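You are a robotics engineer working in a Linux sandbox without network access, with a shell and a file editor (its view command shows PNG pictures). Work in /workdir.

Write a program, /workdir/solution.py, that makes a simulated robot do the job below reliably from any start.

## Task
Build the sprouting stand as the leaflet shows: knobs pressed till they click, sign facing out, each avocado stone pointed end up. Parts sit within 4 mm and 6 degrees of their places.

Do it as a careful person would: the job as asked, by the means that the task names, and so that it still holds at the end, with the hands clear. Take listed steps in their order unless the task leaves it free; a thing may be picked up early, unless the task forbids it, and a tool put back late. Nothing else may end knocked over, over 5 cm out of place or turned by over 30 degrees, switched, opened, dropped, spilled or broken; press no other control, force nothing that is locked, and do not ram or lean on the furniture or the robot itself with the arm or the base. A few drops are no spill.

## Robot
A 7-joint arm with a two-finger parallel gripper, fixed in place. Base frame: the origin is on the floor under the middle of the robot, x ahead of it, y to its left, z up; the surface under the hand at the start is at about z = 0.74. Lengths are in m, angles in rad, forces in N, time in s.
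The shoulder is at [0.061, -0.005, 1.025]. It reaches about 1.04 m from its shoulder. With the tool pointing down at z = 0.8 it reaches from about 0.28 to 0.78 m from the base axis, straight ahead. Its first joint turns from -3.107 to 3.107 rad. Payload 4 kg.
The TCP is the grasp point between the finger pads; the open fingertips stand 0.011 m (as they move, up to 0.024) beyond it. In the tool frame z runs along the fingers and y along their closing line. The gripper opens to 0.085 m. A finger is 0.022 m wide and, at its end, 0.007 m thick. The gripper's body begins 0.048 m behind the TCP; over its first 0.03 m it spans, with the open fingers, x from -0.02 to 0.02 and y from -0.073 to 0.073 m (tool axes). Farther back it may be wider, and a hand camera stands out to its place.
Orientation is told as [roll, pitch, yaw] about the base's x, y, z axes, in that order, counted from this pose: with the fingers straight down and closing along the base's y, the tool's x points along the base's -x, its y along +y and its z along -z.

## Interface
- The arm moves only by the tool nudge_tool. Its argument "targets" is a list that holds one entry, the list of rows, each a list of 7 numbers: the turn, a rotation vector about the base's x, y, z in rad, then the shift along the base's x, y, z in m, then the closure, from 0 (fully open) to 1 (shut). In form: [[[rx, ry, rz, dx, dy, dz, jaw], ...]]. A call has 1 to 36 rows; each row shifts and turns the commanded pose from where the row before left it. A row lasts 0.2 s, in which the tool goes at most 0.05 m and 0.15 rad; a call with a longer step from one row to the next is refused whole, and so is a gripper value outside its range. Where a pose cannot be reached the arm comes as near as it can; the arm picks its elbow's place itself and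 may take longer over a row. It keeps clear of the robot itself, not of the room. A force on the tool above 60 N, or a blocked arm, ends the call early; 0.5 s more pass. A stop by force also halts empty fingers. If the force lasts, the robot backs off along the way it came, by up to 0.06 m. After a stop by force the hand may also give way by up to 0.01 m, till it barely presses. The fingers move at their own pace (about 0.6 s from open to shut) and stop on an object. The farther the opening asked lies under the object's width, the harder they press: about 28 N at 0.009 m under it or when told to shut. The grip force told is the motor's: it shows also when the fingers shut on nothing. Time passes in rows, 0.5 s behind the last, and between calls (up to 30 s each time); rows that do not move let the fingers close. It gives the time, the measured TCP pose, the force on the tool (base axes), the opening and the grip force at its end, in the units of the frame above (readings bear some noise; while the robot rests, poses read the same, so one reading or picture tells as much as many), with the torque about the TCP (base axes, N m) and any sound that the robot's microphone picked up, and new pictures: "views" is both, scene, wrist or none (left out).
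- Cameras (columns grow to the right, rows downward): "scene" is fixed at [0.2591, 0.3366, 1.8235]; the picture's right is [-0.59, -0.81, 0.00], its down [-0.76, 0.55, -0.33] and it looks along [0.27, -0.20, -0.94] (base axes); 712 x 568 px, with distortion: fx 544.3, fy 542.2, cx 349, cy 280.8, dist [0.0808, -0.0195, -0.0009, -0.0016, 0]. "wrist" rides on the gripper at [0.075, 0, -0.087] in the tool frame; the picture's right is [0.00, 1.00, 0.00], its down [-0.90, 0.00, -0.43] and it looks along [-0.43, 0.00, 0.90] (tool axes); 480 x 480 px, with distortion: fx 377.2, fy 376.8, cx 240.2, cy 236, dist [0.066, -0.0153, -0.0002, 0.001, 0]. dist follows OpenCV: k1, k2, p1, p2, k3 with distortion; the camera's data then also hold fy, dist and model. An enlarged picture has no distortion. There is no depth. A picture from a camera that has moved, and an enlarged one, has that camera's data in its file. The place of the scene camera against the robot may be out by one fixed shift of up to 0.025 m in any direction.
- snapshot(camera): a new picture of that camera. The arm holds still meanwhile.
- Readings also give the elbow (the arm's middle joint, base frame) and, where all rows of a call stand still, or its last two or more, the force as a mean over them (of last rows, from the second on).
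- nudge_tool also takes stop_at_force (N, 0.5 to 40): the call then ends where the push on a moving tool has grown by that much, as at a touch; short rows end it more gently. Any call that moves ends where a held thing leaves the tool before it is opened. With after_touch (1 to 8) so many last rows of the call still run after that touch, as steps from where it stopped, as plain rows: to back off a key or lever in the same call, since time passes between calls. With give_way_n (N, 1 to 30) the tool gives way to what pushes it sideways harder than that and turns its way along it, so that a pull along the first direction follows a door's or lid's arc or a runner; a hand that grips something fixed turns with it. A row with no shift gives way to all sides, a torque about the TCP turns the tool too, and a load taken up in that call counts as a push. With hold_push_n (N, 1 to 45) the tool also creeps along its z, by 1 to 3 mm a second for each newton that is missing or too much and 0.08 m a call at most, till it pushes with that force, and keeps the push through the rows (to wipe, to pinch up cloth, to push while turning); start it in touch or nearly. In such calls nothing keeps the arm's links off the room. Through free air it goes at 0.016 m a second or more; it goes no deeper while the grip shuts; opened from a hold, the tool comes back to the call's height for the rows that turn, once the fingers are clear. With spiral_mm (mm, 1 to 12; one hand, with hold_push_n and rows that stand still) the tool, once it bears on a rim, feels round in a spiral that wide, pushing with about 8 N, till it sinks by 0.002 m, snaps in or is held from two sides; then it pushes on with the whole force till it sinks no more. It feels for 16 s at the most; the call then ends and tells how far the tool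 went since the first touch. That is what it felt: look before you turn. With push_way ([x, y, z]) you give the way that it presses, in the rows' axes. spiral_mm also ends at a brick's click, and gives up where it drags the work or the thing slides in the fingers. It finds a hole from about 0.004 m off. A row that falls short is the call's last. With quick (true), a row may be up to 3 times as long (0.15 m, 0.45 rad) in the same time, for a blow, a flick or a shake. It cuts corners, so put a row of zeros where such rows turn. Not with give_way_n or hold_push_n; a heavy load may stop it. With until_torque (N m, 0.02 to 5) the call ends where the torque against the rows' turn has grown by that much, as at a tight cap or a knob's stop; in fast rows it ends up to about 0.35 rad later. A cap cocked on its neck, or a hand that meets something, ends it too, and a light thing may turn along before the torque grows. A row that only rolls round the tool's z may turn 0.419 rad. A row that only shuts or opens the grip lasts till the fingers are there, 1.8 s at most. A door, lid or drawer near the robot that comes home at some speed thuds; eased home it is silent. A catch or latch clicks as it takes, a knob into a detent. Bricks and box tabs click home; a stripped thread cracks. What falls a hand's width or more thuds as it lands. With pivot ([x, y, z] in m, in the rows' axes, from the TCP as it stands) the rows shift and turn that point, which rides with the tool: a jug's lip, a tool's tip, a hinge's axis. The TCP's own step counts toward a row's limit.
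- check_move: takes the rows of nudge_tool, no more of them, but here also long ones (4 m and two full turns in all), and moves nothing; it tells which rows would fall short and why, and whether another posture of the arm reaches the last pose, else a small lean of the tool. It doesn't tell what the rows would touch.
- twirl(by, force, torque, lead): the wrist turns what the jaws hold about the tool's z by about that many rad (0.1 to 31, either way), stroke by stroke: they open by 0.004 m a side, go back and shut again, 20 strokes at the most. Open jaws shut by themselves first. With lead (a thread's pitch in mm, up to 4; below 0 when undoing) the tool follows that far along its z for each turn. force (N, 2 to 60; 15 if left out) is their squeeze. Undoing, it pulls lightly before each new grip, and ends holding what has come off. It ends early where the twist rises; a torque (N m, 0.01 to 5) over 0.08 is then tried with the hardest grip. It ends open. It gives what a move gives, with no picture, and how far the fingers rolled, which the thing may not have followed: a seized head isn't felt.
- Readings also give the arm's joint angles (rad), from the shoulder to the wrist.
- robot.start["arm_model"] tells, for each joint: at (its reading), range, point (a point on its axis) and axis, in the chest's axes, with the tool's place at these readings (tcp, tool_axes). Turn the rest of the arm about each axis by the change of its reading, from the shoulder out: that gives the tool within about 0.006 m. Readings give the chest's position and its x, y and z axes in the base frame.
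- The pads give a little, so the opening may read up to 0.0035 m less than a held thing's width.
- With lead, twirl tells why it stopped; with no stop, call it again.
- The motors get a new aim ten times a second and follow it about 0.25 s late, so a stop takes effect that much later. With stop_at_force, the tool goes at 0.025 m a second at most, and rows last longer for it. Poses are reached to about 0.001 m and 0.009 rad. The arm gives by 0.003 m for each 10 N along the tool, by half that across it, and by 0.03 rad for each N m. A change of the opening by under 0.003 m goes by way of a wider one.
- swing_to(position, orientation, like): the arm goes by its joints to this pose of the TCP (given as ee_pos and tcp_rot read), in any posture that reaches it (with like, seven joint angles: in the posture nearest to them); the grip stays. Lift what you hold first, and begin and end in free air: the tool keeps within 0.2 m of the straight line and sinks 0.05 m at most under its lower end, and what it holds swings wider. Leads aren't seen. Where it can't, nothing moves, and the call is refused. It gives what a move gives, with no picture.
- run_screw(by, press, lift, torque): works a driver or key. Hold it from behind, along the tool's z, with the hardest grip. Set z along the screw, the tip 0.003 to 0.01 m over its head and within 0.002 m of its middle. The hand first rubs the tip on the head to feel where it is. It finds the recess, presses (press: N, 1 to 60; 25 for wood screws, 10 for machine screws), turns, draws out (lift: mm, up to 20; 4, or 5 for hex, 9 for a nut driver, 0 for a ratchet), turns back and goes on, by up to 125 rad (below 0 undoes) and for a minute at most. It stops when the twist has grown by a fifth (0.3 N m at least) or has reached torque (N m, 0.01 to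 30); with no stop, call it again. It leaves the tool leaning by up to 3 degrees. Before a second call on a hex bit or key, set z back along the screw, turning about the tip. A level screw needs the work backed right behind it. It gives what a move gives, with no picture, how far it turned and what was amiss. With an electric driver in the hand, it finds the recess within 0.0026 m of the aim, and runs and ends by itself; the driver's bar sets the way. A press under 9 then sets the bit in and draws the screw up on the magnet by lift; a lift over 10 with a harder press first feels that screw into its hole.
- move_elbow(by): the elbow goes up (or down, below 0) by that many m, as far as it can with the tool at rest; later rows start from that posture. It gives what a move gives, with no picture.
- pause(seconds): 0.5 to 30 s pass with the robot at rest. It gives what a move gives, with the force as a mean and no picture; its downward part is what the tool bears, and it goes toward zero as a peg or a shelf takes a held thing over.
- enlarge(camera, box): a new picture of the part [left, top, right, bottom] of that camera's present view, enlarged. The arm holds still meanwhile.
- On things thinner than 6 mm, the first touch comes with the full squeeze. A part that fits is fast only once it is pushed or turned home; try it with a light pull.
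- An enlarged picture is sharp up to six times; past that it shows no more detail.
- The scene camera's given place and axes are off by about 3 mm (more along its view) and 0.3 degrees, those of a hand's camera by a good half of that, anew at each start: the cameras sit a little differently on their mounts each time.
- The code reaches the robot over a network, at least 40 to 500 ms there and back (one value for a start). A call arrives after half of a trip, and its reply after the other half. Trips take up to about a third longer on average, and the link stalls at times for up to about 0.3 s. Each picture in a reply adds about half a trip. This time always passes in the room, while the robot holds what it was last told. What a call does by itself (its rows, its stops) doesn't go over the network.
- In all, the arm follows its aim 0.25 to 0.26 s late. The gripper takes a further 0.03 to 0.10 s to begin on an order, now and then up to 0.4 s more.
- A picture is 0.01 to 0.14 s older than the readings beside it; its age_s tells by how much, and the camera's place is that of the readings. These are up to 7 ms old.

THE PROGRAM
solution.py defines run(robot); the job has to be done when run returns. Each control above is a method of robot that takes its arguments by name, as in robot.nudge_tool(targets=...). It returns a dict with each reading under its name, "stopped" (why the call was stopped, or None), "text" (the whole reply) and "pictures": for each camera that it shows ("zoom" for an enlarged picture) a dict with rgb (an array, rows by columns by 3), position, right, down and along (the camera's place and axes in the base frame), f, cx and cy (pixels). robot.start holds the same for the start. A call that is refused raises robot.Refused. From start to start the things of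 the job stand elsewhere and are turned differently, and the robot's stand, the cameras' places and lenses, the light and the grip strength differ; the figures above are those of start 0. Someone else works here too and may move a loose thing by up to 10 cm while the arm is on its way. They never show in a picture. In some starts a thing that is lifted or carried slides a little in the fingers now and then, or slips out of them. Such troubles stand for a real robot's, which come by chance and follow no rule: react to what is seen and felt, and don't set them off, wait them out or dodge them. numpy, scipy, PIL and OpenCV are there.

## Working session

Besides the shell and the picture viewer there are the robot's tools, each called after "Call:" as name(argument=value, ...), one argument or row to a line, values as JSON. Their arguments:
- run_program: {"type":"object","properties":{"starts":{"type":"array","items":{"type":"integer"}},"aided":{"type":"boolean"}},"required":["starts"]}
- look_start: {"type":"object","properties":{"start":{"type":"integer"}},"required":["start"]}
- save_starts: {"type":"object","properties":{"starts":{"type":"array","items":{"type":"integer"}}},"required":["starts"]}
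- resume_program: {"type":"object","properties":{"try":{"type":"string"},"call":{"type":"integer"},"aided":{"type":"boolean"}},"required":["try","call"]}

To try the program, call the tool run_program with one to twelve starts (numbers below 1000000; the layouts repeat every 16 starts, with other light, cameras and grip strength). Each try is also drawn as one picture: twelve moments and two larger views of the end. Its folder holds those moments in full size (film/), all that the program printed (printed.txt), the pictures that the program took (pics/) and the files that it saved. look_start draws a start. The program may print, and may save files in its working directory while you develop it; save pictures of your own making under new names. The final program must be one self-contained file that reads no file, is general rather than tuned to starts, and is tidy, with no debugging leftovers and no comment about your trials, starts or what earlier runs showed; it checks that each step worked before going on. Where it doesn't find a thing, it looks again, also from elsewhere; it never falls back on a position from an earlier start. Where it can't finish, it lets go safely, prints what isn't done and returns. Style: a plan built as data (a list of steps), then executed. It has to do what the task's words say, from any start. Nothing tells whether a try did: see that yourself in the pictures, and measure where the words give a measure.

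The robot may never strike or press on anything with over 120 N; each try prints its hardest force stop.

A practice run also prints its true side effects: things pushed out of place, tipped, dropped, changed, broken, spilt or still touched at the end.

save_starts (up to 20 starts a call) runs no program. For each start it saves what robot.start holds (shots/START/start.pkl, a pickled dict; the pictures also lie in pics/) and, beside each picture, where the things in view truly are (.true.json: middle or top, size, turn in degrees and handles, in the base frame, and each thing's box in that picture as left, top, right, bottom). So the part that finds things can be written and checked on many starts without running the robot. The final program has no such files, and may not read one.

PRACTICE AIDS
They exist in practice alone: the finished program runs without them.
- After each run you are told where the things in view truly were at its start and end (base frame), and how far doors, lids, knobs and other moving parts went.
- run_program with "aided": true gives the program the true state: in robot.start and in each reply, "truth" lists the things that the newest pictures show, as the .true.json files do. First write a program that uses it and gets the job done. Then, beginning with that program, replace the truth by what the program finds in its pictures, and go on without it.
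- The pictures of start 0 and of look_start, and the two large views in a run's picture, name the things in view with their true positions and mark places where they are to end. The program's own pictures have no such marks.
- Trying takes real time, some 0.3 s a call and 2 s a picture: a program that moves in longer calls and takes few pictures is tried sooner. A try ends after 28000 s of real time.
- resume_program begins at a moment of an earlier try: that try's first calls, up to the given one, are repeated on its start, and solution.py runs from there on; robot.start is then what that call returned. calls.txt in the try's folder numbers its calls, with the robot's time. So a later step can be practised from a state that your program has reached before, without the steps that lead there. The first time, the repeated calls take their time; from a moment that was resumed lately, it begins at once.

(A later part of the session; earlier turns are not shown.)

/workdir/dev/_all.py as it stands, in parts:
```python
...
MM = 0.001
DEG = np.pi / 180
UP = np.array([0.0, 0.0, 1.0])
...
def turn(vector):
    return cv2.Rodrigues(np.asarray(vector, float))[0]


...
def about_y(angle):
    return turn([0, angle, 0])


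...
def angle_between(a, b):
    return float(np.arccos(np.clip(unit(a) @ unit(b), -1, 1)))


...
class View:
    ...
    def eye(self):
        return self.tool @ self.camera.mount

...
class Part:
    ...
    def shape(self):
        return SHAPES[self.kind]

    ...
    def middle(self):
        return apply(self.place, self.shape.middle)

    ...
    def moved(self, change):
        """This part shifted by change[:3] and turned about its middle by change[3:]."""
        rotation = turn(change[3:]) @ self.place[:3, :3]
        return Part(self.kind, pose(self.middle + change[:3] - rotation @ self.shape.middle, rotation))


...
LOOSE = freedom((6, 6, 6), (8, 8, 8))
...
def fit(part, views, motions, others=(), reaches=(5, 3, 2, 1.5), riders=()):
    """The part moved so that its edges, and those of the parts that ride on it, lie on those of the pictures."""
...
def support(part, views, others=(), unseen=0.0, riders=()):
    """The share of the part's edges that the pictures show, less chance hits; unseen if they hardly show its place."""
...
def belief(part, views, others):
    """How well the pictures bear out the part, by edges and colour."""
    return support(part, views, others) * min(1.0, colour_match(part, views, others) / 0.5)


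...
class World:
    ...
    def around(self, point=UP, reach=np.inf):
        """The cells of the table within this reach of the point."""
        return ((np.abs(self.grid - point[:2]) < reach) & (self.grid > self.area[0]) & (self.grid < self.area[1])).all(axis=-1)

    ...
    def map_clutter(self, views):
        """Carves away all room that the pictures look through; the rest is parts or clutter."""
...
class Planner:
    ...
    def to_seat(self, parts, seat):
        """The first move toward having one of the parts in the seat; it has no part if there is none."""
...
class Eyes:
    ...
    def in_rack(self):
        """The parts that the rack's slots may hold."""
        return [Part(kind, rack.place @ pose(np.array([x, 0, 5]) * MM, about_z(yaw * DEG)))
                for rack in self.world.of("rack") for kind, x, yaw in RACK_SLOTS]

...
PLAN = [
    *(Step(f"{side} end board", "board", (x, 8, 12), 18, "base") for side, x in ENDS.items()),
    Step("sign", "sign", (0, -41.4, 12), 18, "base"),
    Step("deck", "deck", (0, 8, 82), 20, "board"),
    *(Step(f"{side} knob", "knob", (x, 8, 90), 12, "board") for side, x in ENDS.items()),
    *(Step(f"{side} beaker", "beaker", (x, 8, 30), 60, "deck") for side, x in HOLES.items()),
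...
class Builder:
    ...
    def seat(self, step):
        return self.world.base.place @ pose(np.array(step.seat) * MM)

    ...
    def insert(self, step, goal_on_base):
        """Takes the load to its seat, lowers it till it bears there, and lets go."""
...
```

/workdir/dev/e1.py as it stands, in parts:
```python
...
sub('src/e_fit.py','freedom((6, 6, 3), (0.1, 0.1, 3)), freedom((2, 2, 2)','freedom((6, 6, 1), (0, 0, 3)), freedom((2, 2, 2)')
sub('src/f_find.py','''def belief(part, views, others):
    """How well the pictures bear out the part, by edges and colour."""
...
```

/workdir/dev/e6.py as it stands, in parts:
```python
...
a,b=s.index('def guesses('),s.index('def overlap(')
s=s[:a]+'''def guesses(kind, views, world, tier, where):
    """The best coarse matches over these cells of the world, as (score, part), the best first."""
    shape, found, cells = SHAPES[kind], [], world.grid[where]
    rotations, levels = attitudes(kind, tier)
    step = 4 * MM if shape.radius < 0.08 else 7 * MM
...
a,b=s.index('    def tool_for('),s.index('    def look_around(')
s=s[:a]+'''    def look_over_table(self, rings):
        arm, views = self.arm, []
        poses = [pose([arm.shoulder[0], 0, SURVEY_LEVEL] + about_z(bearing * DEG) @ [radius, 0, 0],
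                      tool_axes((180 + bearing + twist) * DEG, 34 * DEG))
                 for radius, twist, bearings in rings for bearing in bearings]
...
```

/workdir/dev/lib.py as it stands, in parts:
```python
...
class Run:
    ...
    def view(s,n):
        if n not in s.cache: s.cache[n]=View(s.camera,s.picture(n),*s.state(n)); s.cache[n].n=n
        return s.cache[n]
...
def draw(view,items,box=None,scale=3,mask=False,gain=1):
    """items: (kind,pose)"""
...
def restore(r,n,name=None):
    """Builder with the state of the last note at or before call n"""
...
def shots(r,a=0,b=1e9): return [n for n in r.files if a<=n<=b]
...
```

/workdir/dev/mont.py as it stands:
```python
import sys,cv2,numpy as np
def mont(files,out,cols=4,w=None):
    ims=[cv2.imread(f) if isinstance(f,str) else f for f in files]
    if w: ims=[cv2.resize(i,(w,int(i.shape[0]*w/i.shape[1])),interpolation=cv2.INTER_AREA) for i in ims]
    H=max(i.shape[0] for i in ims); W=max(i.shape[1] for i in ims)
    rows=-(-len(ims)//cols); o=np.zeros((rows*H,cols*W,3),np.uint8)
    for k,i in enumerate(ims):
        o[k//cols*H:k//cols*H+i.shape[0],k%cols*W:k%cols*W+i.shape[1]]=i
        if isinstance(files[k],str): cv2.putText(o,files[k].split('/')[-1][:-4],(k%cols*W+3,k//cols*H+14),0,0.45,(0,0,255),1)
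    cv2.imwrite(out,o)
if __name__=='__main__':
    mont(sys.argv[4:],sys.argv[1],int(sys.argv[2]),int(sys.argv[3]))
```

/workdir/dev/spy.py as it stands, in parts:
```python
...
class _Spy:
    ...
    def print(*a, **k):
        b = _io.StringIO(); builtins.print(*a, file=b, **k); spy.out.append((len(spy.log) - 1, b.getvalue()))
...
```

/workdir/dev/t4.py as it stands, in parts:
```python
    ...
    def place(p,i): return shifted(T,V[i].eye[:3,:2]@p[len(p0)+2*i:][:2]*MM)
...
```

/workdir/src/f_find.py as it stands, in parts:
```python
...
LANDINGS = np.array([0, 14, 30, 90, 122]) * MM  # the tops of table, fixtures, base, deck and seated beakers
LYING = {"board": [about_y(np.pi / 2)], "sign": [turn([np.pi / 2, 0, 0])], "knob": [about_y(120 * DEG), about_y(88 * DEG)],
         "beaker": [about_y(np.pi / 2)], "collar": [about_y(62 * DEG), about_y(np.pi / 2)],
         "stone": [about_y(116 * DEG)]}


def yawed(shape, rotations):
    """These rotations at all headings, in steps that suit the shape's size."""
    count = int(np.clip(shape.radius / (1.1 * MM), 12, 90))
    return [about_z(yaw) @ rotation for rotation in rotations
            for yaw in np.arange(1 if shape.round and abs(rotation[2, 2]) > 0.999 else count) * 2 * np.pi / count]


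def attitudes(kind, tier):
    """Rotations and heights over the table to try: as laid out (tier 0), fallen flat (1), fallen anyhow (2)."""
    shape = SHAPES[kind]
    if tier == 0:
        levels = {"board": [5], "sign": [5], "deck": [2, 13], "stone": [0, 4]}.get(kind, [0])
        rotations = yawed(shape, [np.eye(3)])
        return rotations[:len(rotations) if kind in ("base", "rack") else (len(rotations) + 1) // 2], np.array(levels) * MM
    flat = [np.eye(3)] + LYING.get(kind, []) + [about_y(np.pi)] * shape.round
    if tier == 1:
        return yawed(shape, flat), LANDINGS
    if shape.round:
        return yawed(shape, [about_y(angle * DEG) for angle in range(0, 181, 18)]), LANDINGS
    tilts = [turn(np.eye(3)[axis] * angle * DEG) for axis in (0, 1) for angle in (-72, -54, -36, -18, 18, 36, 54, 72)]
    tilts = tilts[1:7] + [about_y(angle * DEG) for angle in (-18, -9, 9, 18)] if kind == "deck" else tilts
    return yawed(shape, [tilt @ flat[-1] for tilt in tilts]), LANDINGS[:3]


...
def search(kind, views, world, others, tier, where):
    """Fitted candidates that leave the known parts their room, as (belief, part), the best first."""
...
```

View /workdir/runs/031_start141/film.png

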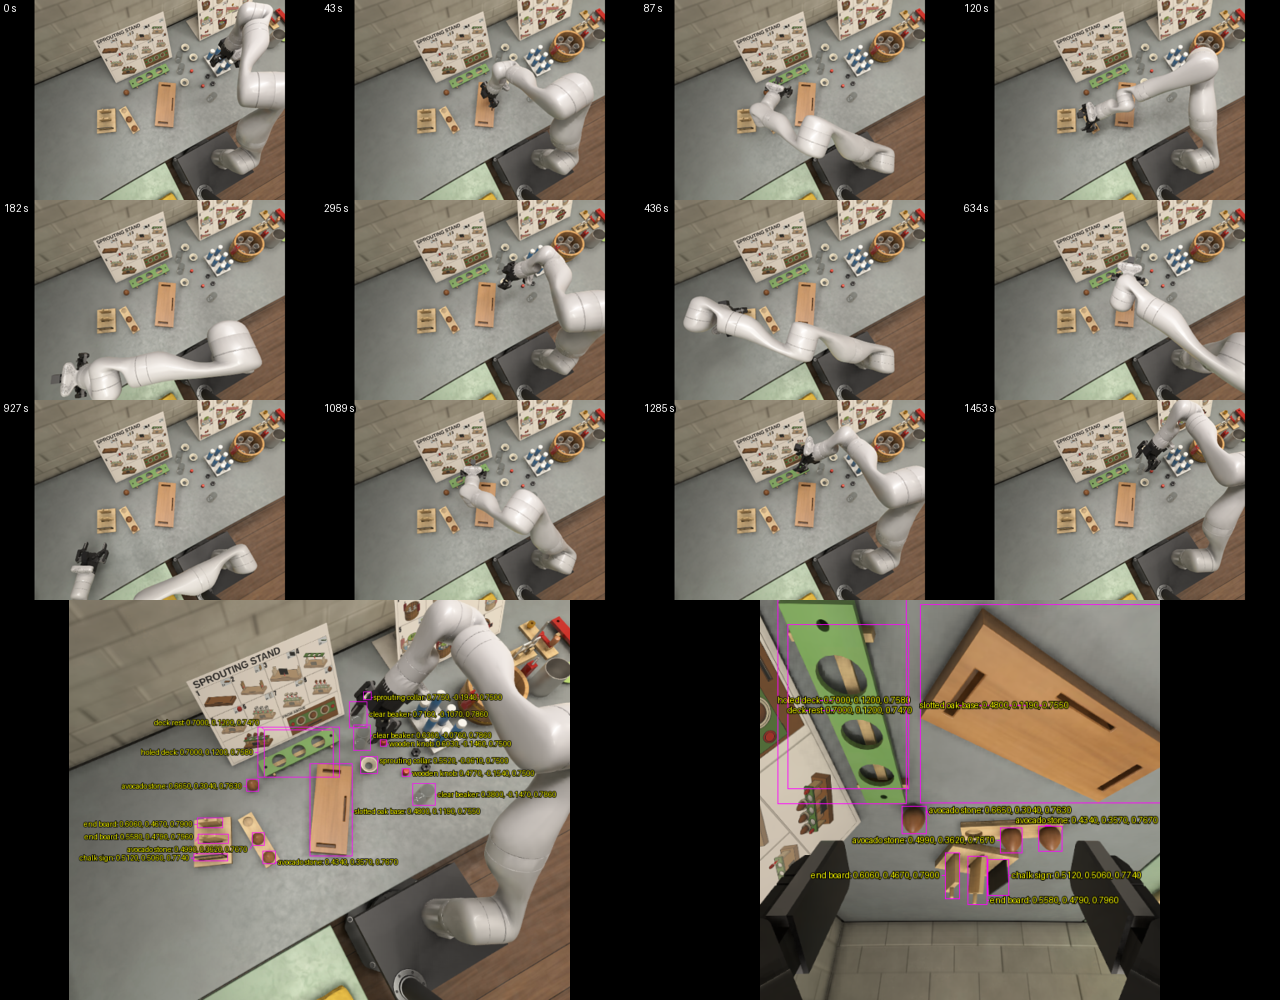

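```bash
cd /workdir; cat src/h_grasp.py; cat src/g_world.py
```

```text
# ---------------------------------------------------------------- choosing grasps

@dataclass(frozen=True)
class Grip:
    """Pads this far apart, between two heights at this x of the part (all in mm), closing along its y as turned
    about its z and tipped about its x (degrees). With roll, the hand is tipped against the faces that it pinches.
    The fingers stay over the part's shoulder."""
    width: float
    heights: tuple
    turn: float = 0.0
    tip: float = 0.0
    roll: float = 0.0
    x: float = 0.0
    shoulder: float = -np.inf
    cost: float = 0.0

    @property
    def centre(self):
        return np.array([self.x, 0, np.mean(self.heights)]) * MM

    def axes(self, lean):
        return turn([(self.tip + self.roll) * DEG, 0, 0]) @ tool_axes(self.turn * DEG, lean)

    def contacts(self):
        """For each pad, the line that it should cover, from the grip's centre."""
        lines = [[(0, side * self.width / 2, z - np.mean(self.heights)) for z in np.linspace(*self.heights, 7)]
                 for side in (-1, 1)]
        return np.array(lines) @ (turn([self.tip * DEG, 0, 0]) @ about_z(self.turn * DEG)).T * MM

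    def opening(self, spare):
        return min((self.width + spare) * MM, FULL_OPENING)


def slantwise(kind):
    """Grips for a part that is nearly a ball, closing along any line through its middle or just beside it."""
    shape = SHAPES[kind]
    middle = shape.middle[2] / MM
    return [Grip(np.ptp(shape.hull @ turn([tip * DEG, 0, 0])[:, 1]) / MM - 1, (middle - 1, middle + 1), tip=tip, x=x,
                 cost=1 + abs(x) / 8) for tip in range(-60, 91, 30) for x in (0, -5, 5)]


GRIPS = {
    "board": [Grip(55.8, (50, 68)), Grip(9.8, (50, 68), 90, cost=0.5)],
    "sign": [Grip(80, (40, 56), turn) for turn in (90, 270)] + [Grip(4, (40, 56), turn, cost=0.7) for turn in (0, 180)],
    "deck": [Grip(58, (2, 6), roll=roll, x=x, cost=(roll / 18) ** 2 + (x / 60) ** 2)
             for roll in (0, -8, 8, -16, 16) for x in (0, -36, 36, -72, 72)],
    "knob": [Grip(22, (8, 15))],
    "beaker": [Grip(44, (72, 88))],
    "collar": [Grip(54, (10, 20))],
    "stone": [Grip(38, (17, 22))],
}
RESCUE_GRIPS = {  # good enough to take a fallen part to a free place
    "board": [Grip(55.8, (z, z + 16), cost=0.5) for z in (4, 27)] + [Grip(7.8, (79, 87), shoulder=72, cost=1)],
    "sign": [Grip(80, (z, z + 16), turn, cost=0.5) for z in (2, 21) for turn in (90, 270)]
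    + [Grip(58, (27.5, 30.5), tip=tip, x=x) for tip in (-90, 90) for x in (0, -26, 26)],
    "beaker": [Grip(44, (z, z + 16), cost=0.5) for z in (8, 38)],
    "knob": slantwise("knob"),
    "stone": slantwise("stone"),
}
SPARE_BEFORE, SPARE_AFTER, SQUEEZE = 16, 8, -12
LEANS = np.array([0, *(side * angle for angle in (5, 10, 15, 20, *range(26, 180, 6)) for side in (-1, 1))]) * DEG
HAND_CORNERS = np.vstack([block.corners() for block in HAND_BLOCKS])
WORST_COST, REGRASP_COST = 12.0, 1.0
STONE_PIVOT = 19 * MM * UP


@dataclass
class Move:
    """A part, to be held with the tool at hold (in the part's frame) and taken from start to goal."""
    cost: float
    part: Part = None
    grip: Grip = None
    hold: np.ndarray = None
    start: np.ndarray = None
    goal: np.ndarray = None


def alike(kind, place):
    """All places that look the same as this one."""
    count = 24 if SHAPES[kind].round else 1 if kind == "sign" else 2
    return [place @ pose(rotation=about_z(2 * np.pi * n / count)) for n in range(count)]


def way_out(tool):
    """Up, as nearly as the pads allow."""
    return unit(UP - tool[2, 1] * tool[:3, 1])


@lru_cache(None)
def best_hold(kind, grip, lean, *floors):
    """The hold that covers the grip best with the fingertips over the floors, and its cost.

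    A floor is its normal in the tool's axes and how far the grip's centre is above it.
    """
    axes = grip.axes(lean)
    tips = np.mgrid[-16:17:2, 0:1, -10:24:0.5].reshape(3, -1).T * MM
    corners = tips[:, None] + np.array(list(product((-11, 11), (-grip.width / 2 - 7, grip.width / 2 + 7), [0]))) * MM
    inward = tips[:, None, None] - grip.contacts() @ axes
    depth = np.minimum(inward[..., 2], PAD_HALF_WIDTH - np.abs(inward[..., 0]))
    cover = np.sqrt(np.clip(depth / (6 * MM), 0, 1)).mean(axis=2).min(axis=1)
    costs = 2 * (1 - cover) + 10 * np.abs(tips[:, 0]) + 3 * np.abs(tips[:, 2])
    costs[depth.max(axis=2).min(axis=1) < 0.5 * MM] = np.inf
    for floor in (*floors, (*axes[2], grip.centre[2] - grip.shoulder * MM)):
        costs[(corners @ floor[:3]).min(axis=1) + floor[3] < 0] = np.inf
    hold = pose(grip.centre + axes @ (tips[costs.argmin()] - UP * fingertip(grip.opening(-1))), axes)
    palm = apply(hold, surface(HAND_BLOCKS, 10 * MM))
    return (costs.min() + grip.cost if SHAPES[kind].distance(palm).min() > 4 * MM else np.inf), hold


@lru_cache(None)
def rough_holds(*grips):
    """For each grip and lean, about where the tool is in the part's frame."""
    return np.array([[pose(grip.centre - 0.008 * axes[:, 2], axes) for axes in map(grip.axes, LEANS)] for grip in grips])


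class Station:
    """A place of a part, and the cost of each way to hold it there. A way indexes grips, leans and places alike.

    At first the costs reckon with the arm alone; the hold and the room round the hand are added when they matter.
    """

    def __init__(self, planner, part, place, grips, spare):
        self.planner, self.part, self.grips, self.spare = planner, part, grips, spare
        self.places = np.array(alike(part.kind, place))
        self.level = planner.world.floor(Part(part.kind, place), part)
        self.holds = rough_holds(*grips)
        self.strains = np.float32([planner.awkwardness(self.places @ holds[:, None]) for holds in self.holds])
        self.costs = self.strains + np.float32([grip.cost / 2 for grip in grips])[:, None, None]
        self.refined = np.zeros(self.costs.shape, bool)

    def floor(self, way):
        place = self.places[way[2]]
        normal = (place @ self.holds[way[:2]])[2, :3]
        return (*normal.round(3), round(apply(place, self.grips[way[0]].centre)[2] - self.level, 4))

    def cost(self, way, hold):
        opening = self.grips[way[0]].opening(self.spare)
        return self.strains[way] + self.planner.crowding(self.places[way[2]] @ hold, opening, self.part)

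    def refine(self, way):
        """Works out this station's share of the cost in full; returns whether that was still to do."""
        if self.refined[way]:
            return False
        extra, hold = best_hold(self.part.kind, self.grips[way[0]], LEANS[way[1]], self.floor(way))
        self.costs[way] = extra / 2 + self.cost(way, hold) if extra < np.inf else np.inf
        self.refined[way] = True
        return True

    def carry_to(self, goal, bound):
        """The cheapest single move from here to the other station, if there is one below the bound."""
        best, shared = Move(bound), min(len(self.grips), len(goal.grips))
        least = self.costs[:shared].min(axis=2) + goal.costs[:shared].min(axis=2)
        while least.min() < min(best.cost, WORST_COST):
            index = np.unravel_index(least.argmin(), least.shape)
            pick, put = ((*index, station.costs[index].argmin()) for station in (self, goal))
            if self.refine(pick) or goal.refine(put):
                least[index] = self.costs[index].min() + goal.costs[index].min()
                continue
            least[index], grip = np.inf, self.grips[index[0]]
            cost, hold = best_hold(self.part.kind, grip, LEANS[index[1]], self.floor(pick), goal.floor(put))
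            cost += self.cost(pick, hold) + goal.cost(put, hold)
            if cost < min(best.cost, WORST_COST):
                best = Move(cost, self.part, grip, hold, self.places[pick[2]], goal.places[put[2]])
        return best

    def way_to(self, goal, rests, moves, bound):
        """The first of at most so many moves to the other station by way of rests, with the cost of them all."""
        best = self.carry_to(goal, bound)
        for rest in rests() if moves > 1 and best.cost > 3 else ():
            first = self.carry_to(rest, best.cost - REGRASP_COST)
            if first.part:
                later = rest.way_to(goal, rests, moves - 1, best.cost - REGRASP_COST - first.cost)
                if later.part:
                    best = replace(first, cost=first.cost + REGRASP_COST + later.cost)
        return best


class Planner:
    """Finds how to take a part to its seat: in one move, or by way of rests."""

    def __init__(self, arm, world):
        self.arm, self.world = arm, world
        self.failed_grasps = []

    def awkwardness(self, tools):
        """The cost of having the arm at a pose, or at each of an array of poses."""
        dip, roll, lean = (np.clip(-tools[..., 2, axis], -1, 1) for axis in range(3))
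        dip, roll, lean = np.arcsin(np.maximum(dip, 0)), np.arcsin(np.abs(roll)), np.arccos(lean)
        over_table = (tools[..., 2, :3] @ HAND_CORNERS.T).min(axis=-1) + tools[..., 2, 3] - self.world.table
        cost = (1.2 * lean ** 2 + 0.4 * lean + 6 * roll ** 2 + 3 * dip ** 4 + np.maximum(0, 1 - over_table / 0.025) ** 2
                + self.arm.strain(tools) + self.arm.strain(pose(0.08 * UP) @ tools))
        return np.where((lean < 70 * DEG) & (roll < 40 * DEG) & (dip < 45 * DEG) & (over_table > 0.005), cost, np.inf)

    def crowding(self, tool, opening, part):
        """The cost of what is near the hand at this pose, or seems to be because a grasp like it has failed."""
        marks = np.array([[0, -0.03, 0], [0, 0.03, 0], [0, 0, -0.04]])
        apart = [min(np.abs(apply(old, marks * [1, side, 1]) - apply(tool, marks)).max() for side in (-1, 1))
                 for old in self.failed_grasps]
        return (self.world.crowding(apply(tool, hand_points(opening)), way_out(tool), part)
                + 2 * np.exp(-(np.array(apart) / 0.015) ** 2).sum())

    def rests(self, part, seat):
        """Places in which the part would stay put: on the table or, for a stone, aslant in its collar."""
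        shape = part.shape
        for tilt, yaw in product((30, 55), range(0, 360, 45)) if part.kind == "stone" else ():
            yield seat @ pose(STONE_PIVOT, about_z(yaw * DEG) @ about_y(tilt * DEG)) @ pose(-STONE_PIVOT)
        flat = {"sign": [turn([side * np.pi / 2, 0, 0]) for side in (-1, 1)], "deck": [np.eye(3)]}.get(
            part.kind, [np.eye(3), LYING.get(part.kind, [None])[-1]])
        for spot, rotation in product(self.world.free_spots(part.middle, part), flat):
            count = 1 if shape.round and rotation[2, 2] == 1 else 4 if rotation[2, 2] == 1 else 6
            for yaw in np.arange(count) * (np.pi if rotation[2, 2] == 1 else 2 * np.pi) / count:
                place = pose(spot - about_z(yaw) @ rotation @ shape.middle, about_z(yaw) @ rotation)
                yield raised(place, self.world.table - apply(place, shape.hull)[:, 2].min())

    def stations(self, part, seat):
        """Where the part is, where it is to go, and a function that gives the rests that it may stop at."""
        grips = GRIPS[part.kind] + RESCUE_GRIPS.get(part.kind, [])

        @lru_cache(None)
        def rests():
            return [Station(self, part, place, GRIPS[part.kind] if length((place - seat)[:3, 3]) < 0.03 else grips,
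                            SPARE_BEFORE) for place in self.rests(part, seat)]

        return (Station(self, part, part.place, grips, SPARE_BEFORE),
                Station(self, part, seat, GRIPS[part.kind], SPARE_AFTER), rests)

    def to_seat(self, parts, seat):
        """The first move toward having one of the parts in the seat; it has no part if there is none."""
        best, stations = Move(2 * WORST_COST), [self.stations(part, seat) for part in parts]
        for moves, (start, goal, rests) in product((1, 2, 3), stations):
            if moves < 3 or not best.part:
                best = min(best, start.way_to(goal, rests, moves, best.cost), key=lambda move: move.cost)
        return best


# ---------------------------------------------------------------- the room

CELL = 5 * MM


def surface(blocks, spacing):
    """Points on the faces of these boxes."""
    points = []
    for block in blocks:
        axes = [np.linspace(-1, 1, 2 + int(2 * half / spacing)) for half in block.half]
        grid = np.stack(np.meshgrid(*axes), axis=-1).reshape(-1, 3)
        points.append(block.middle + block.half * grid[np.abs(grid).max(axis=1) == 1])
    return np.vstack(points)


@lru_cache(None)
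def hand_points(opening):
    fingers = finger_blocks(opening)
    return np.vstack([surface(fingers[:4], 6 * MM), surface(fingers[4:], 13 * MM), surface(HAND_BLOCKS, 20 * MM)])


def disc(radius):
    size = 2 * int(round(radius / CELL)) + 1
    return cv2.getStructuringElement(cv2.MORPH_ELLIPSE, (size, size))


def depths(room):
    """For each voxel of the room, how many voxels away the nearest one is that is not of it."""
    squares = np.full(room.shape, np.inf, np.float32)
    for level, layer in enumerate(room):
        flat = cv2.distanceTransform(np.uint8(layer), cv2.DIST_L2, cv2.DIST_MASK_PRECISE).clip(0, 100) ** 2
        for other, least in enumerate(squares):
            np.minimum(least, flat + (other - level) ** 2, out=least)
    return np.sqrt(squares, out=squares)


def filled(canvas, corners, value):
    """The canvas with the convex hull of these (column, row) corners painted on it."""
    return cv2.fillConvexPoly(canvas, cv2.convexHull(np.int32(np.round(np.clip(corners, -1e4, 1e4)))), float(value))


class World:
    """The parts that are known, and a height map of all else that stands on the table."""

    def __init__(self):
        self.table, self.area, self.parts = 0.74, WORK_AREA, []
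        self.grid = np.stack(np.meshgrid(*(np.arange(*ends, CELL) for ends in WORK_AREA.T), indexing="ij"), axis=-1)
        self.clutter = np.zeros(self.grid.shape[:2], np.float32)
        self.bare = self.gaps = None

    def of(self, kind):
        return [part for part in self.parts if part.kind == kind]

    def but(self, *parts):
        return [part for part in self.parts if part not in parts]

    @property
    def base(self):
        return self.of("base")[0]

    @property
    def seated(self):
        return [part for part in self.parts if part.step]

    def cells(self, points):
        indices = np.clip((points[..., :2] - WORK_AREA[0]) / CELL + 0.5, 0, np.array(self.clutter.shape) - 1)
        return indices[..., 0].astype(int), indices[..., 1].astype(int)

    def around(self, point=UP, reach=np.inf):
        """The cells of the table within this reach of the point."""
        return ((np.abs(self.grid - point[:2]) < reach) & (self.grid > self.area[0]) & (self.grid < self.area[1])).all(axis=-1)

    def changed(self, views, earlier):
        """The cells over which the pictures show news: no known part, and not what earlier ones from these poses show."""
        news = {view: view.changed_since(old, self.table) & ~self.explained(view, SHAPES) for view, old in zip(views, earlier)}
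        shares = [sighted_share(lambda view, cells: news[view][cells], self.at_height(level + 0.008)[:, :, None], news)
                  * (self.footing(0.02) > level) for level in LANDINGS]
        return (cv2.dilate(np.max(shares, axis=0), disc(0.015)) > 0.6) & self.around()

    def footing(self, reach):
        """For each cell, the greatest height at which a part that reaches so far could find something to lie on."""
        firm = [part for part in self.parts if part.step or not part.shape.round]
        return cv2.dilate(self.heights(firm), disc(reach)) + FIXTURE_HEIGHT + 2 * MM

    def at_height(self, height):
        return np.dstack([self.grid, np.full(self.clutter.shape, self.table + height)])

    def heights(self, parts):
        heights = np.zeros_like(self.clutter)
        for part in sorted(parts, key=lambda part: part.top):
            filled(heights, (part.hull[:, 1::-1] - WORK_AREA[0, ::-1]) / CELL, part.top - self.table)
        return heights

    def explained(self, view, kinds):
        """The pixels that show a known part of these kinds."""
        mask = np.zeros(view.free.shape, bool)
        for part in self.parts:
            if part.kind in kinds and view.shows(apply(part.place, part.shape.inside)).any():
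                mask |= view.coloured(part.kind) & (filled(np.zeros(mask.shape), view.project(part.hull), 1) > 0)
        return mask

    def map_clutter(self, views):
        """Carves away all room that the pictures look through; the rest is parts or clutter."""
        low, high = ([ndimage.minimum_filter(view.coloured("table") | self.explained(view, kinds), 5) for view in views]
                     for kinds in ((), ("base", "deck", "rack")))
        standing = self.grid[..., 0] > self.area[0, 0] + 0.015
        heights = np.zeros_like(self.clutter)
        for height in np.arange(CELL, 0.3, CELL):
            points, masks = self.at_height(height - CELL / 2)[standing], low if height < 0.03 else high
            standing[standing] = ~np.any([m[v.cells(v.project(points))] for m, v in zip(masks, views)], axis=0)
            heights[standing] = height
        self.bare = (heights == 0) & (self.grid[..., 0] > self.area[0, 0] + 0.015)
        tan = cv2.dilate(np.uint8(colour_share("rack", self.at_height(0.012)[:, :, None], views) > 0.45), disc(0.01))
        tan = ndimage.binary_closing(tan, disc(0.02)) & (cv2.dilate(cv2.medianBlur(heights, 5), disc(0.02)) < 0.2)
        heights[tan] = np.minimum(heights[tan], FIXTURE_HEIGHT)
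        explained = cv2.dilate(self.heights(self.parts), disc(0.01)) > 0
        heights[explained] = 0
        labels, count = ndimage.label(heights > 0)
        apart = ndimage.distance_transform_edt(~explained) * CELL
        slivers = np.r_[False, ndimage.maximum(apart, labels, np.arange(1, count + 1)) < 0.012][labels]
        self.clutter = heights * ~slivers
        room = np.arange(CELL / 2, 0.36, CELL)[:, None, None] > self.clutter
        self.gaps = ((depths(room) - depths(~room) + ~room - 0.5) * CELL).transpose(1, 2, 0)

    def skyline(self, margin, tallest=np.inf):
        """The height that keeps this margin over the parts, and over all clutter that is no taller than this."""
        heights = np.maximum(self.clutter * (self.clutter <= tallest), self.heights(self.parts))
        return self.table + margin + cv2.dilate(heights, disc(margin))

    def headroom(self, tool, points, skyline):
        """How far these points, which ride with the tool, stay over the skyline."""
        points = apply(tool, points)
        return (points[:, 2] - skyline[self.cells(points)]).min()

    def floor(self, part, *ignored):
        """The lowest height that fingertips may reach round the part."""
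        angles = np.arange(16) * np.pi / 8
        ring = (min(part.shape.size[:2].max(), 0.06) / 2 + 0.005) * np.c_[np.cos(angles), np.sin(angles), 0 * angles]
        levels = np.arange(self.table, part.top, MM / 2)
        points = (part.middle + ring)[:, None] * [1, 1, 0] + levels[:, None] * UP
        taken = np.any([other.distance(points) < 0 for other in self.but(part, *ignored)], axis=0)
        return max(self.table + 0.8 * MM, np.median((taken * levels).max(axis=1)) + 2 * MM)

    def gap(self, points):
        """How near these points come to the clutter."""
        voxels = (points - [*WORK_AREA[0], self.table + CELL / 2]) / CELL
        return ndimage.map_coordinates(self.gaps, voxels.T, order=1, mode="nearest").min()

    def crowding(self, points, way_out, ignored):
        """The cost of having these points of the hand there and of getting them there; infinite if they hit."""
        cost = 1.5 * max(0.0, 1 - self.gap(points) / 0.018) ** 2
        for part in self.but(ignored):
            near = points[(np.linalg.norm(points[:, :2] - part.middle[:2], axis=1) < part.shape.radius + 0.012)
                          & (points[:, 2] < part.top + 0.012)]
            if len(near):
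                aside = part.distance(near + np.array([0, 0.008, 0.02, 0.04])[:, None, None] * way_out).min()
                cost += np.inf if aside < 0 else max(0.0, 1 - aside / 0.008) ** 2
        return cost

    def free_spots(self, near, ignored):
        """A few places on the table with room to set a part down."""
        room = ndimage.distance_transform_edt(self.bare & (self.heights(self.but(ignored)) == 0)) * CELL
        merit = (np.minimum(room, 0.09) - 0.06 * np.linalg.norm(self.grid - near[:2], axis=-1)
                 - 0.5 * np.maximum(np.abs(np.linalg.norm(self.grid, axis=-1) - 0.56) - 0.07, 0)
                 - (room < min(ignored.shape.radius + 0.01, 0.07)))
        spots = []
        for _ in range(3):
            spots.append(np.r_[self.grid[np.unravel_index(merit.argmax(), merit.shape)], self.table])
            merit[np.linalg.norm(self.grid - spots[-1][:2], axis=-1) < 0.1] -= 0.5
        return spots
```

```bash
cd /workdir/dev; export OMP_NUM_THREADS=1 OPENBLAS_NUM_THREADS=1; cat > q43.py <<'E'
from lib import *
r=Run('031_start141'); b=restore(r,96,'examine'); w=b.world
print([(p.kind,(p.middle*1e3).round()) for p in w.parts if p.kind in('board','rack','sign')])
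S=[r.view(n) for n in shots(r,70,96)]; C=[r.view(n) for n in shots(r,113,118)]
print([t for t in r.log[118]['truth'] if 'board' in t['name']])
slot=b.eyes.in_rack()[1]; best=None
for a in (-30,-24,-18,-12,12,18,24,30):
    g=slot.moved(np.r_[slot.place[:3,1]*np.sign(a)*5*MM+UP*6*MM,slot.place[:3,0]*a*DEG])
    p=fit(g,S,LOOSE,w.parts); q=fit(p,C,LOOSE,w.parts)
    print(a,g.middle*1e3,p.middle*1e3,'%.1f %.2f'%(angle_between(p.axis,UP)/DEG,support(p,S,w.parts)),q.middle*1e3,'%.1f %.2f %.2f'%(angle_between(q.axis,UP)/DEG,support(q,C,w.parts),belief(q,C,w.parts)))
    if best is None or support(q,C,w.parts)>best[0]: best=(support(q,C,w.parts),q)
q=best[1]
cv2.imwrite('/tmp/b141.png',np.hstack([draw(v,[('board',q.place)])[:480,:480] for v in C]))
w.parts.append(q); w.map_clutter(S)
m=b.planner.to_seat([q],b.seat(PLAN[0])); print(m)
E
rm -f /tmp/b141.png; timeout 570 python q43.py
```

```text
[('rack', array([557., 487., 749.])), ('sign', array([512., 506., 774.])), ('board', array([606., 467., 790.]))]
[{'name': 'end board', 'centre': [0.558, 0.479, 0.796], 'size': [0.01, 0.056, 0.09], 'yaw': -22.0, 'tilt': 17, 'foot_top_z': [0.745, 0.847]}, {'name': 'end board', 'centre': [0.606, 0.467, 0.79], 'size': [0.01, 0.056, 0.09], 'yaw': -22.0, 'tilt': 0, 'foot_top_z': [0.745, 0.835]}]
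-30 [557.16 481.68 796.3 ] [557.52 480.35 798.01] 22.9 0.36 [557.42 478.77 795.53] 17.1 0.51 0.51
-24 [557.16 481.68 796.3 ] [557.06 479.09 798.97] 17.7 0.51 [557.41 478.76 795.55] 17.0 0.51 0.51
-18 [557.16 481.68 796.3 ] [556.96 478.92 798.76] 17.2 0.52 [557.39 478.73 795.55] 16.9 0.51 0.51
-12 [557.16 481.68 796.3 ] [556.89 478.81 798.41] 16.9 0.51 [557.4  478.73 795.55] 16.9 0.51 0.51
12 [560.92 490.94 796.3 ] [561.07 491.41 798.  ] 9.6 0.27 [561.14 491.13 797.65] 8.1 0.12 0.12
18 [560.92 490.94 796.3 ] [560.03 489.46 794.19] 13.7 0.18 [560.42 488.47 794.12] 14.5 0.17 0.17
24 [560.92 490.94 796.3 ] [559.87 491.48 793.77] 21.6 0.17 [559.58 489.92 793.46] 19.5 0.11 0.11
30 [560.92 490.94 796.3 ] [560.67 490.66 791.58] 30.1 0.16 [560.71 490.69 791.2 ] 29.9 0.14 0.14
Move(cost=np.float64(2.634770425204371), part=Part(kind='board', place=array([[ 0.93,  0.35,  0.11,  0.55],
       [-0.37,  0.89,  0.27,  0.47],
       [-0.01, -0.29,  0.96,  0.75],
       [ 0.  ,  0.  ,  0.  ,  1.  ]]), step=None), grip=Grip(width=9.8, heights=(50, 68), turn=90, tip=0.0, roll=0.0, x=0.0, shoulder=-inf, cost=0.5), hold=array([[-0.  , -1.  ,  0.  , -0.  ],
       [-0.85,  0.  ,  0.53, -0.01],
       [-0.53,  0.  , -0.85,  0.07],
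       [ 0.  ,  0.  ,  0.  ,  1.  ]]), start=array([[ 0.93,  0.35,  0.11,  0.55],
       [-0.37,  0.89,  0.27,  0.47],
       [-0.01, -0.29,  0.96,  0.75],
       [ 0.  ,  0.  ,  0.  ,  1.  ]]), goal=array([[-0.84, -0.54,  0.  ,  0.38],
       [ 0.54, -0.84,  0.  ,  0.19],
       [ 0.  ,  0.  ,  1.  ,  0.75],
       [ 0.  ,  0.  ,  0.  ,  1.  ]]))
```

View /tmp/b141.png

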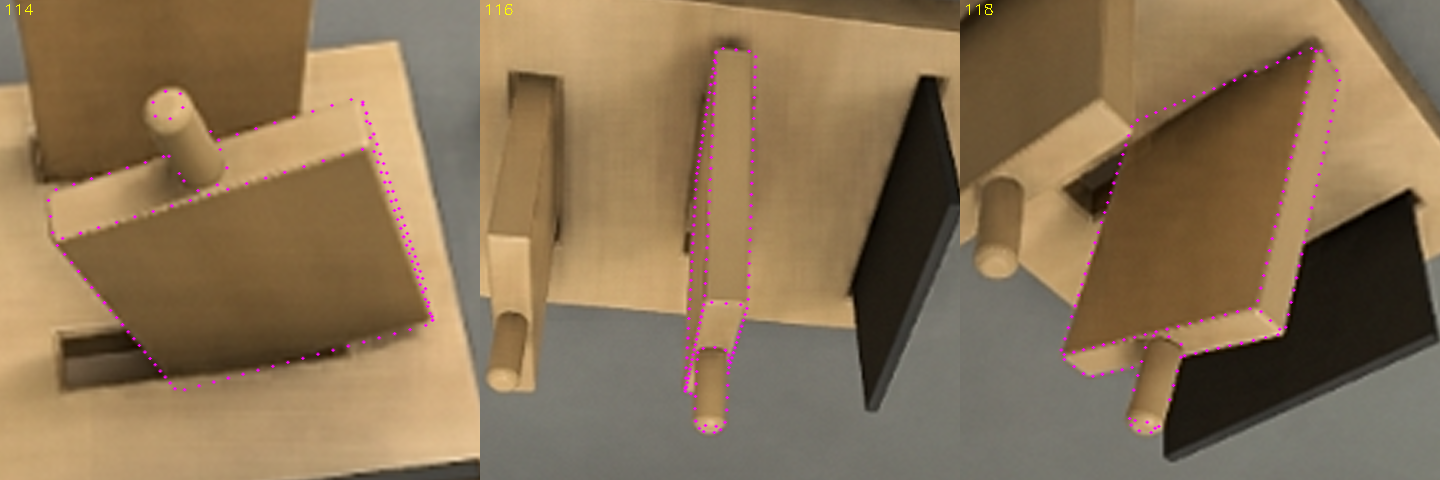

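```bash
cd /workdir; export OMP_NUM_THREADS=1 OPENBLAS_NUM_THREADS=1; python - <<'E'
import sys; sys.path.insert(0,'dev'); from sub import sub
sub('src/f_find.py','''    flat = [np.eye(3)] + LYING.get(kind, []) + [about_y(np.pi)] * shape.round
    if tier == 1:
        return yawed(shape, flat), LANDINGS
''','''    flat = [np.eye(3)] + LYING.get(kind, []) + [about_y(np.pi)] * shape.round
    if tier == 1:
        return yawed(shape, flat + ASKEW.get(kind, [])), LANDINGS
''')
sub('src/f_find.py','''         "stone": [about_y(116 * DEG)]}
''','''         "stone": [about_y(116 * DEG)]}
ASKEW = {"board": [turn([angle * DEG, 0, 0]) for angle in (15, 27)], "sign": [about_y(14 * DEG)]}  # a corner on a slot's rim
''')
E
cd dev; cat > q44.py <<'E'
from lib import *
r=Run('031_start141')
def show(res): print(' '.join(f'{s:.2f}@{p.middle[0]*1e3:.0f},{p.middle[1]*1e3:.0f},{p.middle[2]*1e3:.0f}t{angle_between(p.axis,UP)/DEG:.0f}' for s,p in res[:5]))
b=restore(r,96,'examine'); w=b.world
for a,c in ((70,96),(168,193),(280,304),(127,151)):
    S=[r.view(n) for n in shots(r,a,c)]; t=time.time(); print(len(S),end=' ')
    show(search('board',S,w,w.parts,1,w.around([.56,.48,.8],.2))); print(time.time()-t)
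for a,c,m in ((113,118,[.56,.487,.79]),(258,264,[.558,.481,.79]),(313,321,[.551,.467,.8]),(159,165,[.592,.473,.8])):
    C=[r.view(n) for n in shots(r,a,c)]; print(len(C),end=' ')
    show(search('board',C,w,w.parts,1,w.around(np.array(m),.035)))
E
sed -i 's/w.around(\[.56,.48,.8\]/w.around(np.array([.56,.48,.8])/' q44.py; timeout 570 python q44.py
```

```text
11 0.52@557,479,798t17 0.29@541,366,748t89 0.29@599,467,812t3 0.27@507,499,802t22 0.20@577,487,760t85
13.699847221374512
11 0.48@557,478,796t17 0.32@523,472,758t89 0.28@580,477,836t99 0.28@599,467,812t3 0.28@541,367,746t95
13.17938494682312
11 0.48@557,479,795t17 0.34@601,471,811t3 0.28@563,366,746t92 0.21@580,477,834t99 0.19@549,486,825t12
13.320852518081665
10 0.50@557,478,797t17 0.25@541,370,748t91 0.20@568,485,756t89
13.753607273101807
3 0.41@558,478,795t20 0.25@578,480,757t89 0.21@546,488,774t89 0.16@577,487,775t87 0.12@561,468,759t89
3 0.34@556,478,795t21 0.20@585,465,758t91 0.18@559,515,758t95 0.17@569,502,792t28 0.13@583,471,773t89
3 0.29@549,476,803t16 0.27@563,477,790t15 0.17@556,476,798t3 0.15@584,445,758t88 0.14@541,481,814t0
3 0.55@557,479,796t17 0.30@599,468,798t4 0.26@565,481,784t3 0.26@613,466,783t1
```

```bash
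cd /workdir; python dev/calls.py 031_start127 330 342 | grep -v support; python dev/calls.py 031_start127 374 386| grep -v support;  python dev/calls.py 031_start142 328 340| grep -v support; python dev/calls.py 031_start143 330 341| grep -v support; for s in 127 142 143; do grep -E "pick_up.*stone|set_down|examine stone" runs/031_start$s/out.txt; echo; done
```

```text
330 snaps
     > inspect collar(580.1,156.3,863.7 y-89.0 t0.3) right collar -> None collar(580.5,156.1,864.8 y-89.0 t0.1) 0.1s
     > work_on middle stone
     > pick_up Move(1.8 stone(409.8,375.2,764.5 y-0.0 t0.0) w38 lean0)
331 nudge13 t644 [493.3 285.9 929.6] F[ 0.  -0.7  0.8] w54.4  
332 nudge13 t648 [409.2 374.2 840.8] F[-0.5 -0.2 -0.4] w54.4  
333 nudge3 t649 [408.4 374.9 833.2] F[ 0.4 -0.1 -0.3] w54.4  
334 snaps
     > relocate stone(409.8,375.2,764.5 y-0.0 t0.0) [v334] [] -> True stone(409.8,375.4,762.9 y0.0 t0.0) 0.0s
335 nudge2 t651 [408.  374.6 813.4] F[-0.2 -0.1 -0.1] w54.4  
336 nudge3 t652 [410.2 375.2 814. ] F[ 0.9 -1.  -0.2] w54.4  
337 nudge7 stop_=5 t654 [410.9 375.3 782.1] F[ 0.1 -0.5  0.3] w54.4  
338 nudge3 t655 [410.  375.7 781.2] F[-0.9 -0.5  0.1] w54.4  
339 nudge2 t657 [410.3 375.6 781.8] F[-0.3  0.4  2. ] w36.6  
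340 nudge3 t658 [409.4 375.8 803.8] F[0.2 0.1 0. ] w25.7 in row 3: the held thing left the tool; the  
     > middle stone: the part left the fingers
     > free_hand
341 nudge7 t661 [408.  375.4 955.8] F[ 0.  -0.2  0.9] w26.3  
342 nudge2 t662 [408.4 375.5 955.4] F[-0.5  0.4  0.6] w85.2  
     > survey [board(577.6,347.0,796.7 y-89.1 t0.0) board(577.6,347.0,805.7 y-89.1 t0.0) board(577.6,347.0,814.7 y-89.1 t0.0)..]
374 nudge13 t719 [442.  406.  932.3] F[ 0.1 -0.3 -0.2] w85.2  
375 snaps
     > search stone 0 0.61@410,376,763t0 0.4s
     > search stone 1 0.62@411,376,764t1 2.0s
     > search stone 2 0.62@411,376,764t3 3.8s
     > work_on middle stone
     > pick_up Move(1.8 stone(410.4,376.3,763.5 y0.0 t0.0) w38 lean0)
376 nudge10 t730 [416.4 420.2 881.4] F[ 0.4 -0.1 -0.3] w54.3  
377 nudge10 t733 [410.4 375.  833.2] F[ 0.  -0.1 -0.2] w54.3  
378 snaps
     > relocate stone(410.4,376.3,763.5 y0.0 t0.0) [v378] [] -> True stone(410.4,376.0,763.3 y0.0 t0.0) 0.0s
379 nudge2 t734 [410.9 374.5 814.8] F[-0.1  0.4 -0.2] w54.3  
380 nudge3 t736 [410.3 376.  813.3] F[-0.3  0.   0.2] w54.3  
381 nudge7 stop_=5 t738 [410.2 376.8 780.1] F[-0.3 -0.1  0.4] w54.3  
382 nudge3 t739 [410.4 376.2 781.8] F[0.3 0.6 0.4] w54.3  
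383 nudge2 t741 [410.6 376.2 782.9] F[-0.2 -0.7  2.5] w36.1  
384 nudge3 t742 [410.5 376.2 804.7] F[-0.2  0.9  0.2] w26.4 in row 3: the held thing left the tool; the  
     > middle stone: the part left the fingers
     > free_hand
385 nudge7 t744 [410.8 376.6 955.9] F[0.8 0.1 0.6] w26.4  
386 nudge2 t746 [410.8 376.7 955.6] F[-0.1  0.   0.8] w85.2  
     > survey [board(577.7,346.6,796.7 y-89.1 t0.0) board(577.7,346.6,805.7 y-89.1 t0.0) board(577.7,346.6,814.7 y-89.1 t0.0)..]
328 nudge2 t645 [558.6 155.2 878.9] F[ 0.4 -0.7 -0.9] w62.2  
329 nudge5 t647 [558.3 154.9 929.5] F[-0.3 -0.2  0. ] w62.2  
330 snaps
     > inspect collar(558.8,154.4,863.7 y-90.0 t0.1) right collar -> None collar(558.6,154.3,864.2 y-90.0 t0.1) 0.1s
     > work_on middle stone
     > pick_up Move(1.7 stone(422.8,407.5,763.6 y-0.0 t0.0) w38 lean0)
331 nudge12 t652 [494.7 296.9 929.5] F[-0.6 -0.2  0.3] w54.3  
332 nudge12 t655 [423.9 409.3 840.5] F[-0.2  1.2  0.3] w54.3  
333 nudge3 t656 [422.3 408.3 832.1] F[-0.5  0.1 -0.2] w54.3  
334 snaps
     > relocate stone(422.8,407.5,763.6 y-0.0 t0.0) [v334] [] -> True stone(422.8,407.6,762.3 y-0.0 t0.0) 0.0s
335 nudge2 t658 [423.2 407.8 813.3] F[-0.6  0.  -0.2] w54.3  
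336 nudge7 stop_=5 t660 [423.4 408.1 780.7] F[ 0.1 -0.7 -0.7] w54.3  
337 nudge2 t661 [423.5 408.3 781.2] F[1.  0.  2.3] w36.8  
338 nudge3 t663 [421.5 408.3 803.1] F[0.7 0.5 0.4] w26.6 in row 3: the held thing left the tool; the  
     > middle stone: the part left the fingers
     > free_hand
339 nudge7 t665 [420.9 408.8 954.2] F[ 0.3 -0.1 -0.7] w26.6  
340 nudge2 t667 [421.4 407.9 953.7] F[-0.1  0.4 -0.7] w84.9  
     > survey [board(557.2,345.3,796.7 y-89.8 t0.0) board(557.2,345.3,805.7 y-89.8 t0.0) board(557.2,345.3,814.7 y-89.8 t0.0)..]
330 move_ t629 [467.2 341.3 841.5] F[0.3 0.2 0.3] w54.2  
331 nudge3 t630 [467.  339.7 830.6] F[0.1 0.  0.3] w54.2  
332 snaps
     > relocate stone(467.2,338.9,763.6 y-0.0 t0.0) [v332] [] -> True stone(468.7,337.8,760.4 y-0.0 t0.0) 0.0s
333 nudge3 t632 [467.7 337.4 809.1] F[ 0.3 -0.3  0.5] w54.2  
334 nudge3 t633 [469.1 337.2 811. ] F[ 0.2 -0.1 -0.7] w54.2  
335 nudge3 t634 [469.2 338.  810.8] F[ 0.   0.4 -0.3] w54.2  
336 nudge7 stop_=5 t637 [468.8 337.3 778.5] F[ 0.2 -0.1 -0.7] w54.2  
337 nudge2 t638 [468.7 337.4 778.9] F[ 0.1 -0.5  0.5] w41.2  
338 nudge2 t640 [468.7 337.3 778.8] F[-0.7  0.2 -0.5] w53.7  
339 nudge3 t641 [469.1 337.8 829.3] F[-0.3  0.7  0.3] w53.7  
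     > middle stone: the fingers did not get hold of the stone
     > free_hand
340 nudge7 t643 [467.8 338.8 978.5] F[-0.8  0.6  0.2] w53.7  
341 nudge2 t644 [467.9 338.6 978. ] F[ 0.   0.4 -0.5] w84.7  
     > survey [board(576.1,346.9,797.1 y-88.7 t0.0) board(576.1,346.9,806.1 y-88.7 t0.0) board(576.1,346.9,815.1 y-88.7 t0.0)..]
[330] pick_up Move(1.8 stone(409.8,375.2,764.5 y-0.0 t0.0) w38 lean0)
[368] examine stone(410.2,376.2,764.0 y0.0 t0.0) False
[375] pick_up Move(1.8 stone(410.4,376.3,763.5 y0.0 t0.0) w38 lean0)
[412] examine stone(410.1,375.8,764.5 y0.0 t0.0) False
[419] pick_up Move(1.8 stone(410.0,376.1,763.5 y0.0 t2.1) w38 lean0)
[446] pick_up Move(2.1 stone(637.3,422.4,768.1 y0.0 t0.0) w38 lean5)
[477] pick_up Move(4.5 stone(778.6,561.8,762.9 y-0.0 t0.0) w38 lean44)

[330] pick_up Move(1.7 stone(422.8,407.5,763.6 y-0.0 t0.0) w38 lean0)
[366] examine stone(422.0,408.1,763.8 y-0.0 t0.0) False
[373] pick_up Move(1.7 stone(422.3,408.2,763.4 y0.0 t1.7) w38 lean0)
[396] pick_up Move(1.9 stone(570.0,426.4,767.3 y0.0 t0.0) w38 lean0)
[429] pick_up Move(2.2 stone(559.1,296.8,880.1 y-119.9 t7.1) w38 lean0)
[461] pick_up Move(2.5 stone(682.1,517.5,763.2 y0.0 t0.0) w38 lean20)
[510] pick_up Move(2.1 stone(558.9,296.8,881.2 y-120.0 t9.1) w38 lean0)

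[320] pick_up Move(1.7 stone(409.8,375.5,764.3 y-0.0 t0.0) w38 lean0)
[324] examine stone(469.0,337.8,763.6 y-0.0 t0.0) True
[328] pick_up Move(1.7 stone(467.2,338.9,763.6 y-0.0 t0.0) w38 lean0)
[367] examine stone(466.0,337.8,757.7 y-2.1 t98.9) False
[374] pick_up Move(2.0 stone(637.0,422.3,768.1 y-0.0 t0.0) w38 lean5)
[401] pick_up Move(4.1 stone(777.3,560.7,765.2 y-0.0 t0.0) w38 lean38)
[435] pick_up Move(2.1 stone(578.6,300.1,881.4 y166.3 t8.8) w38 lean0)
[465] pick_up Move(4.9 stone(466.3,338.1,757.3 y105.9 t88.3) w38 lean56)
```

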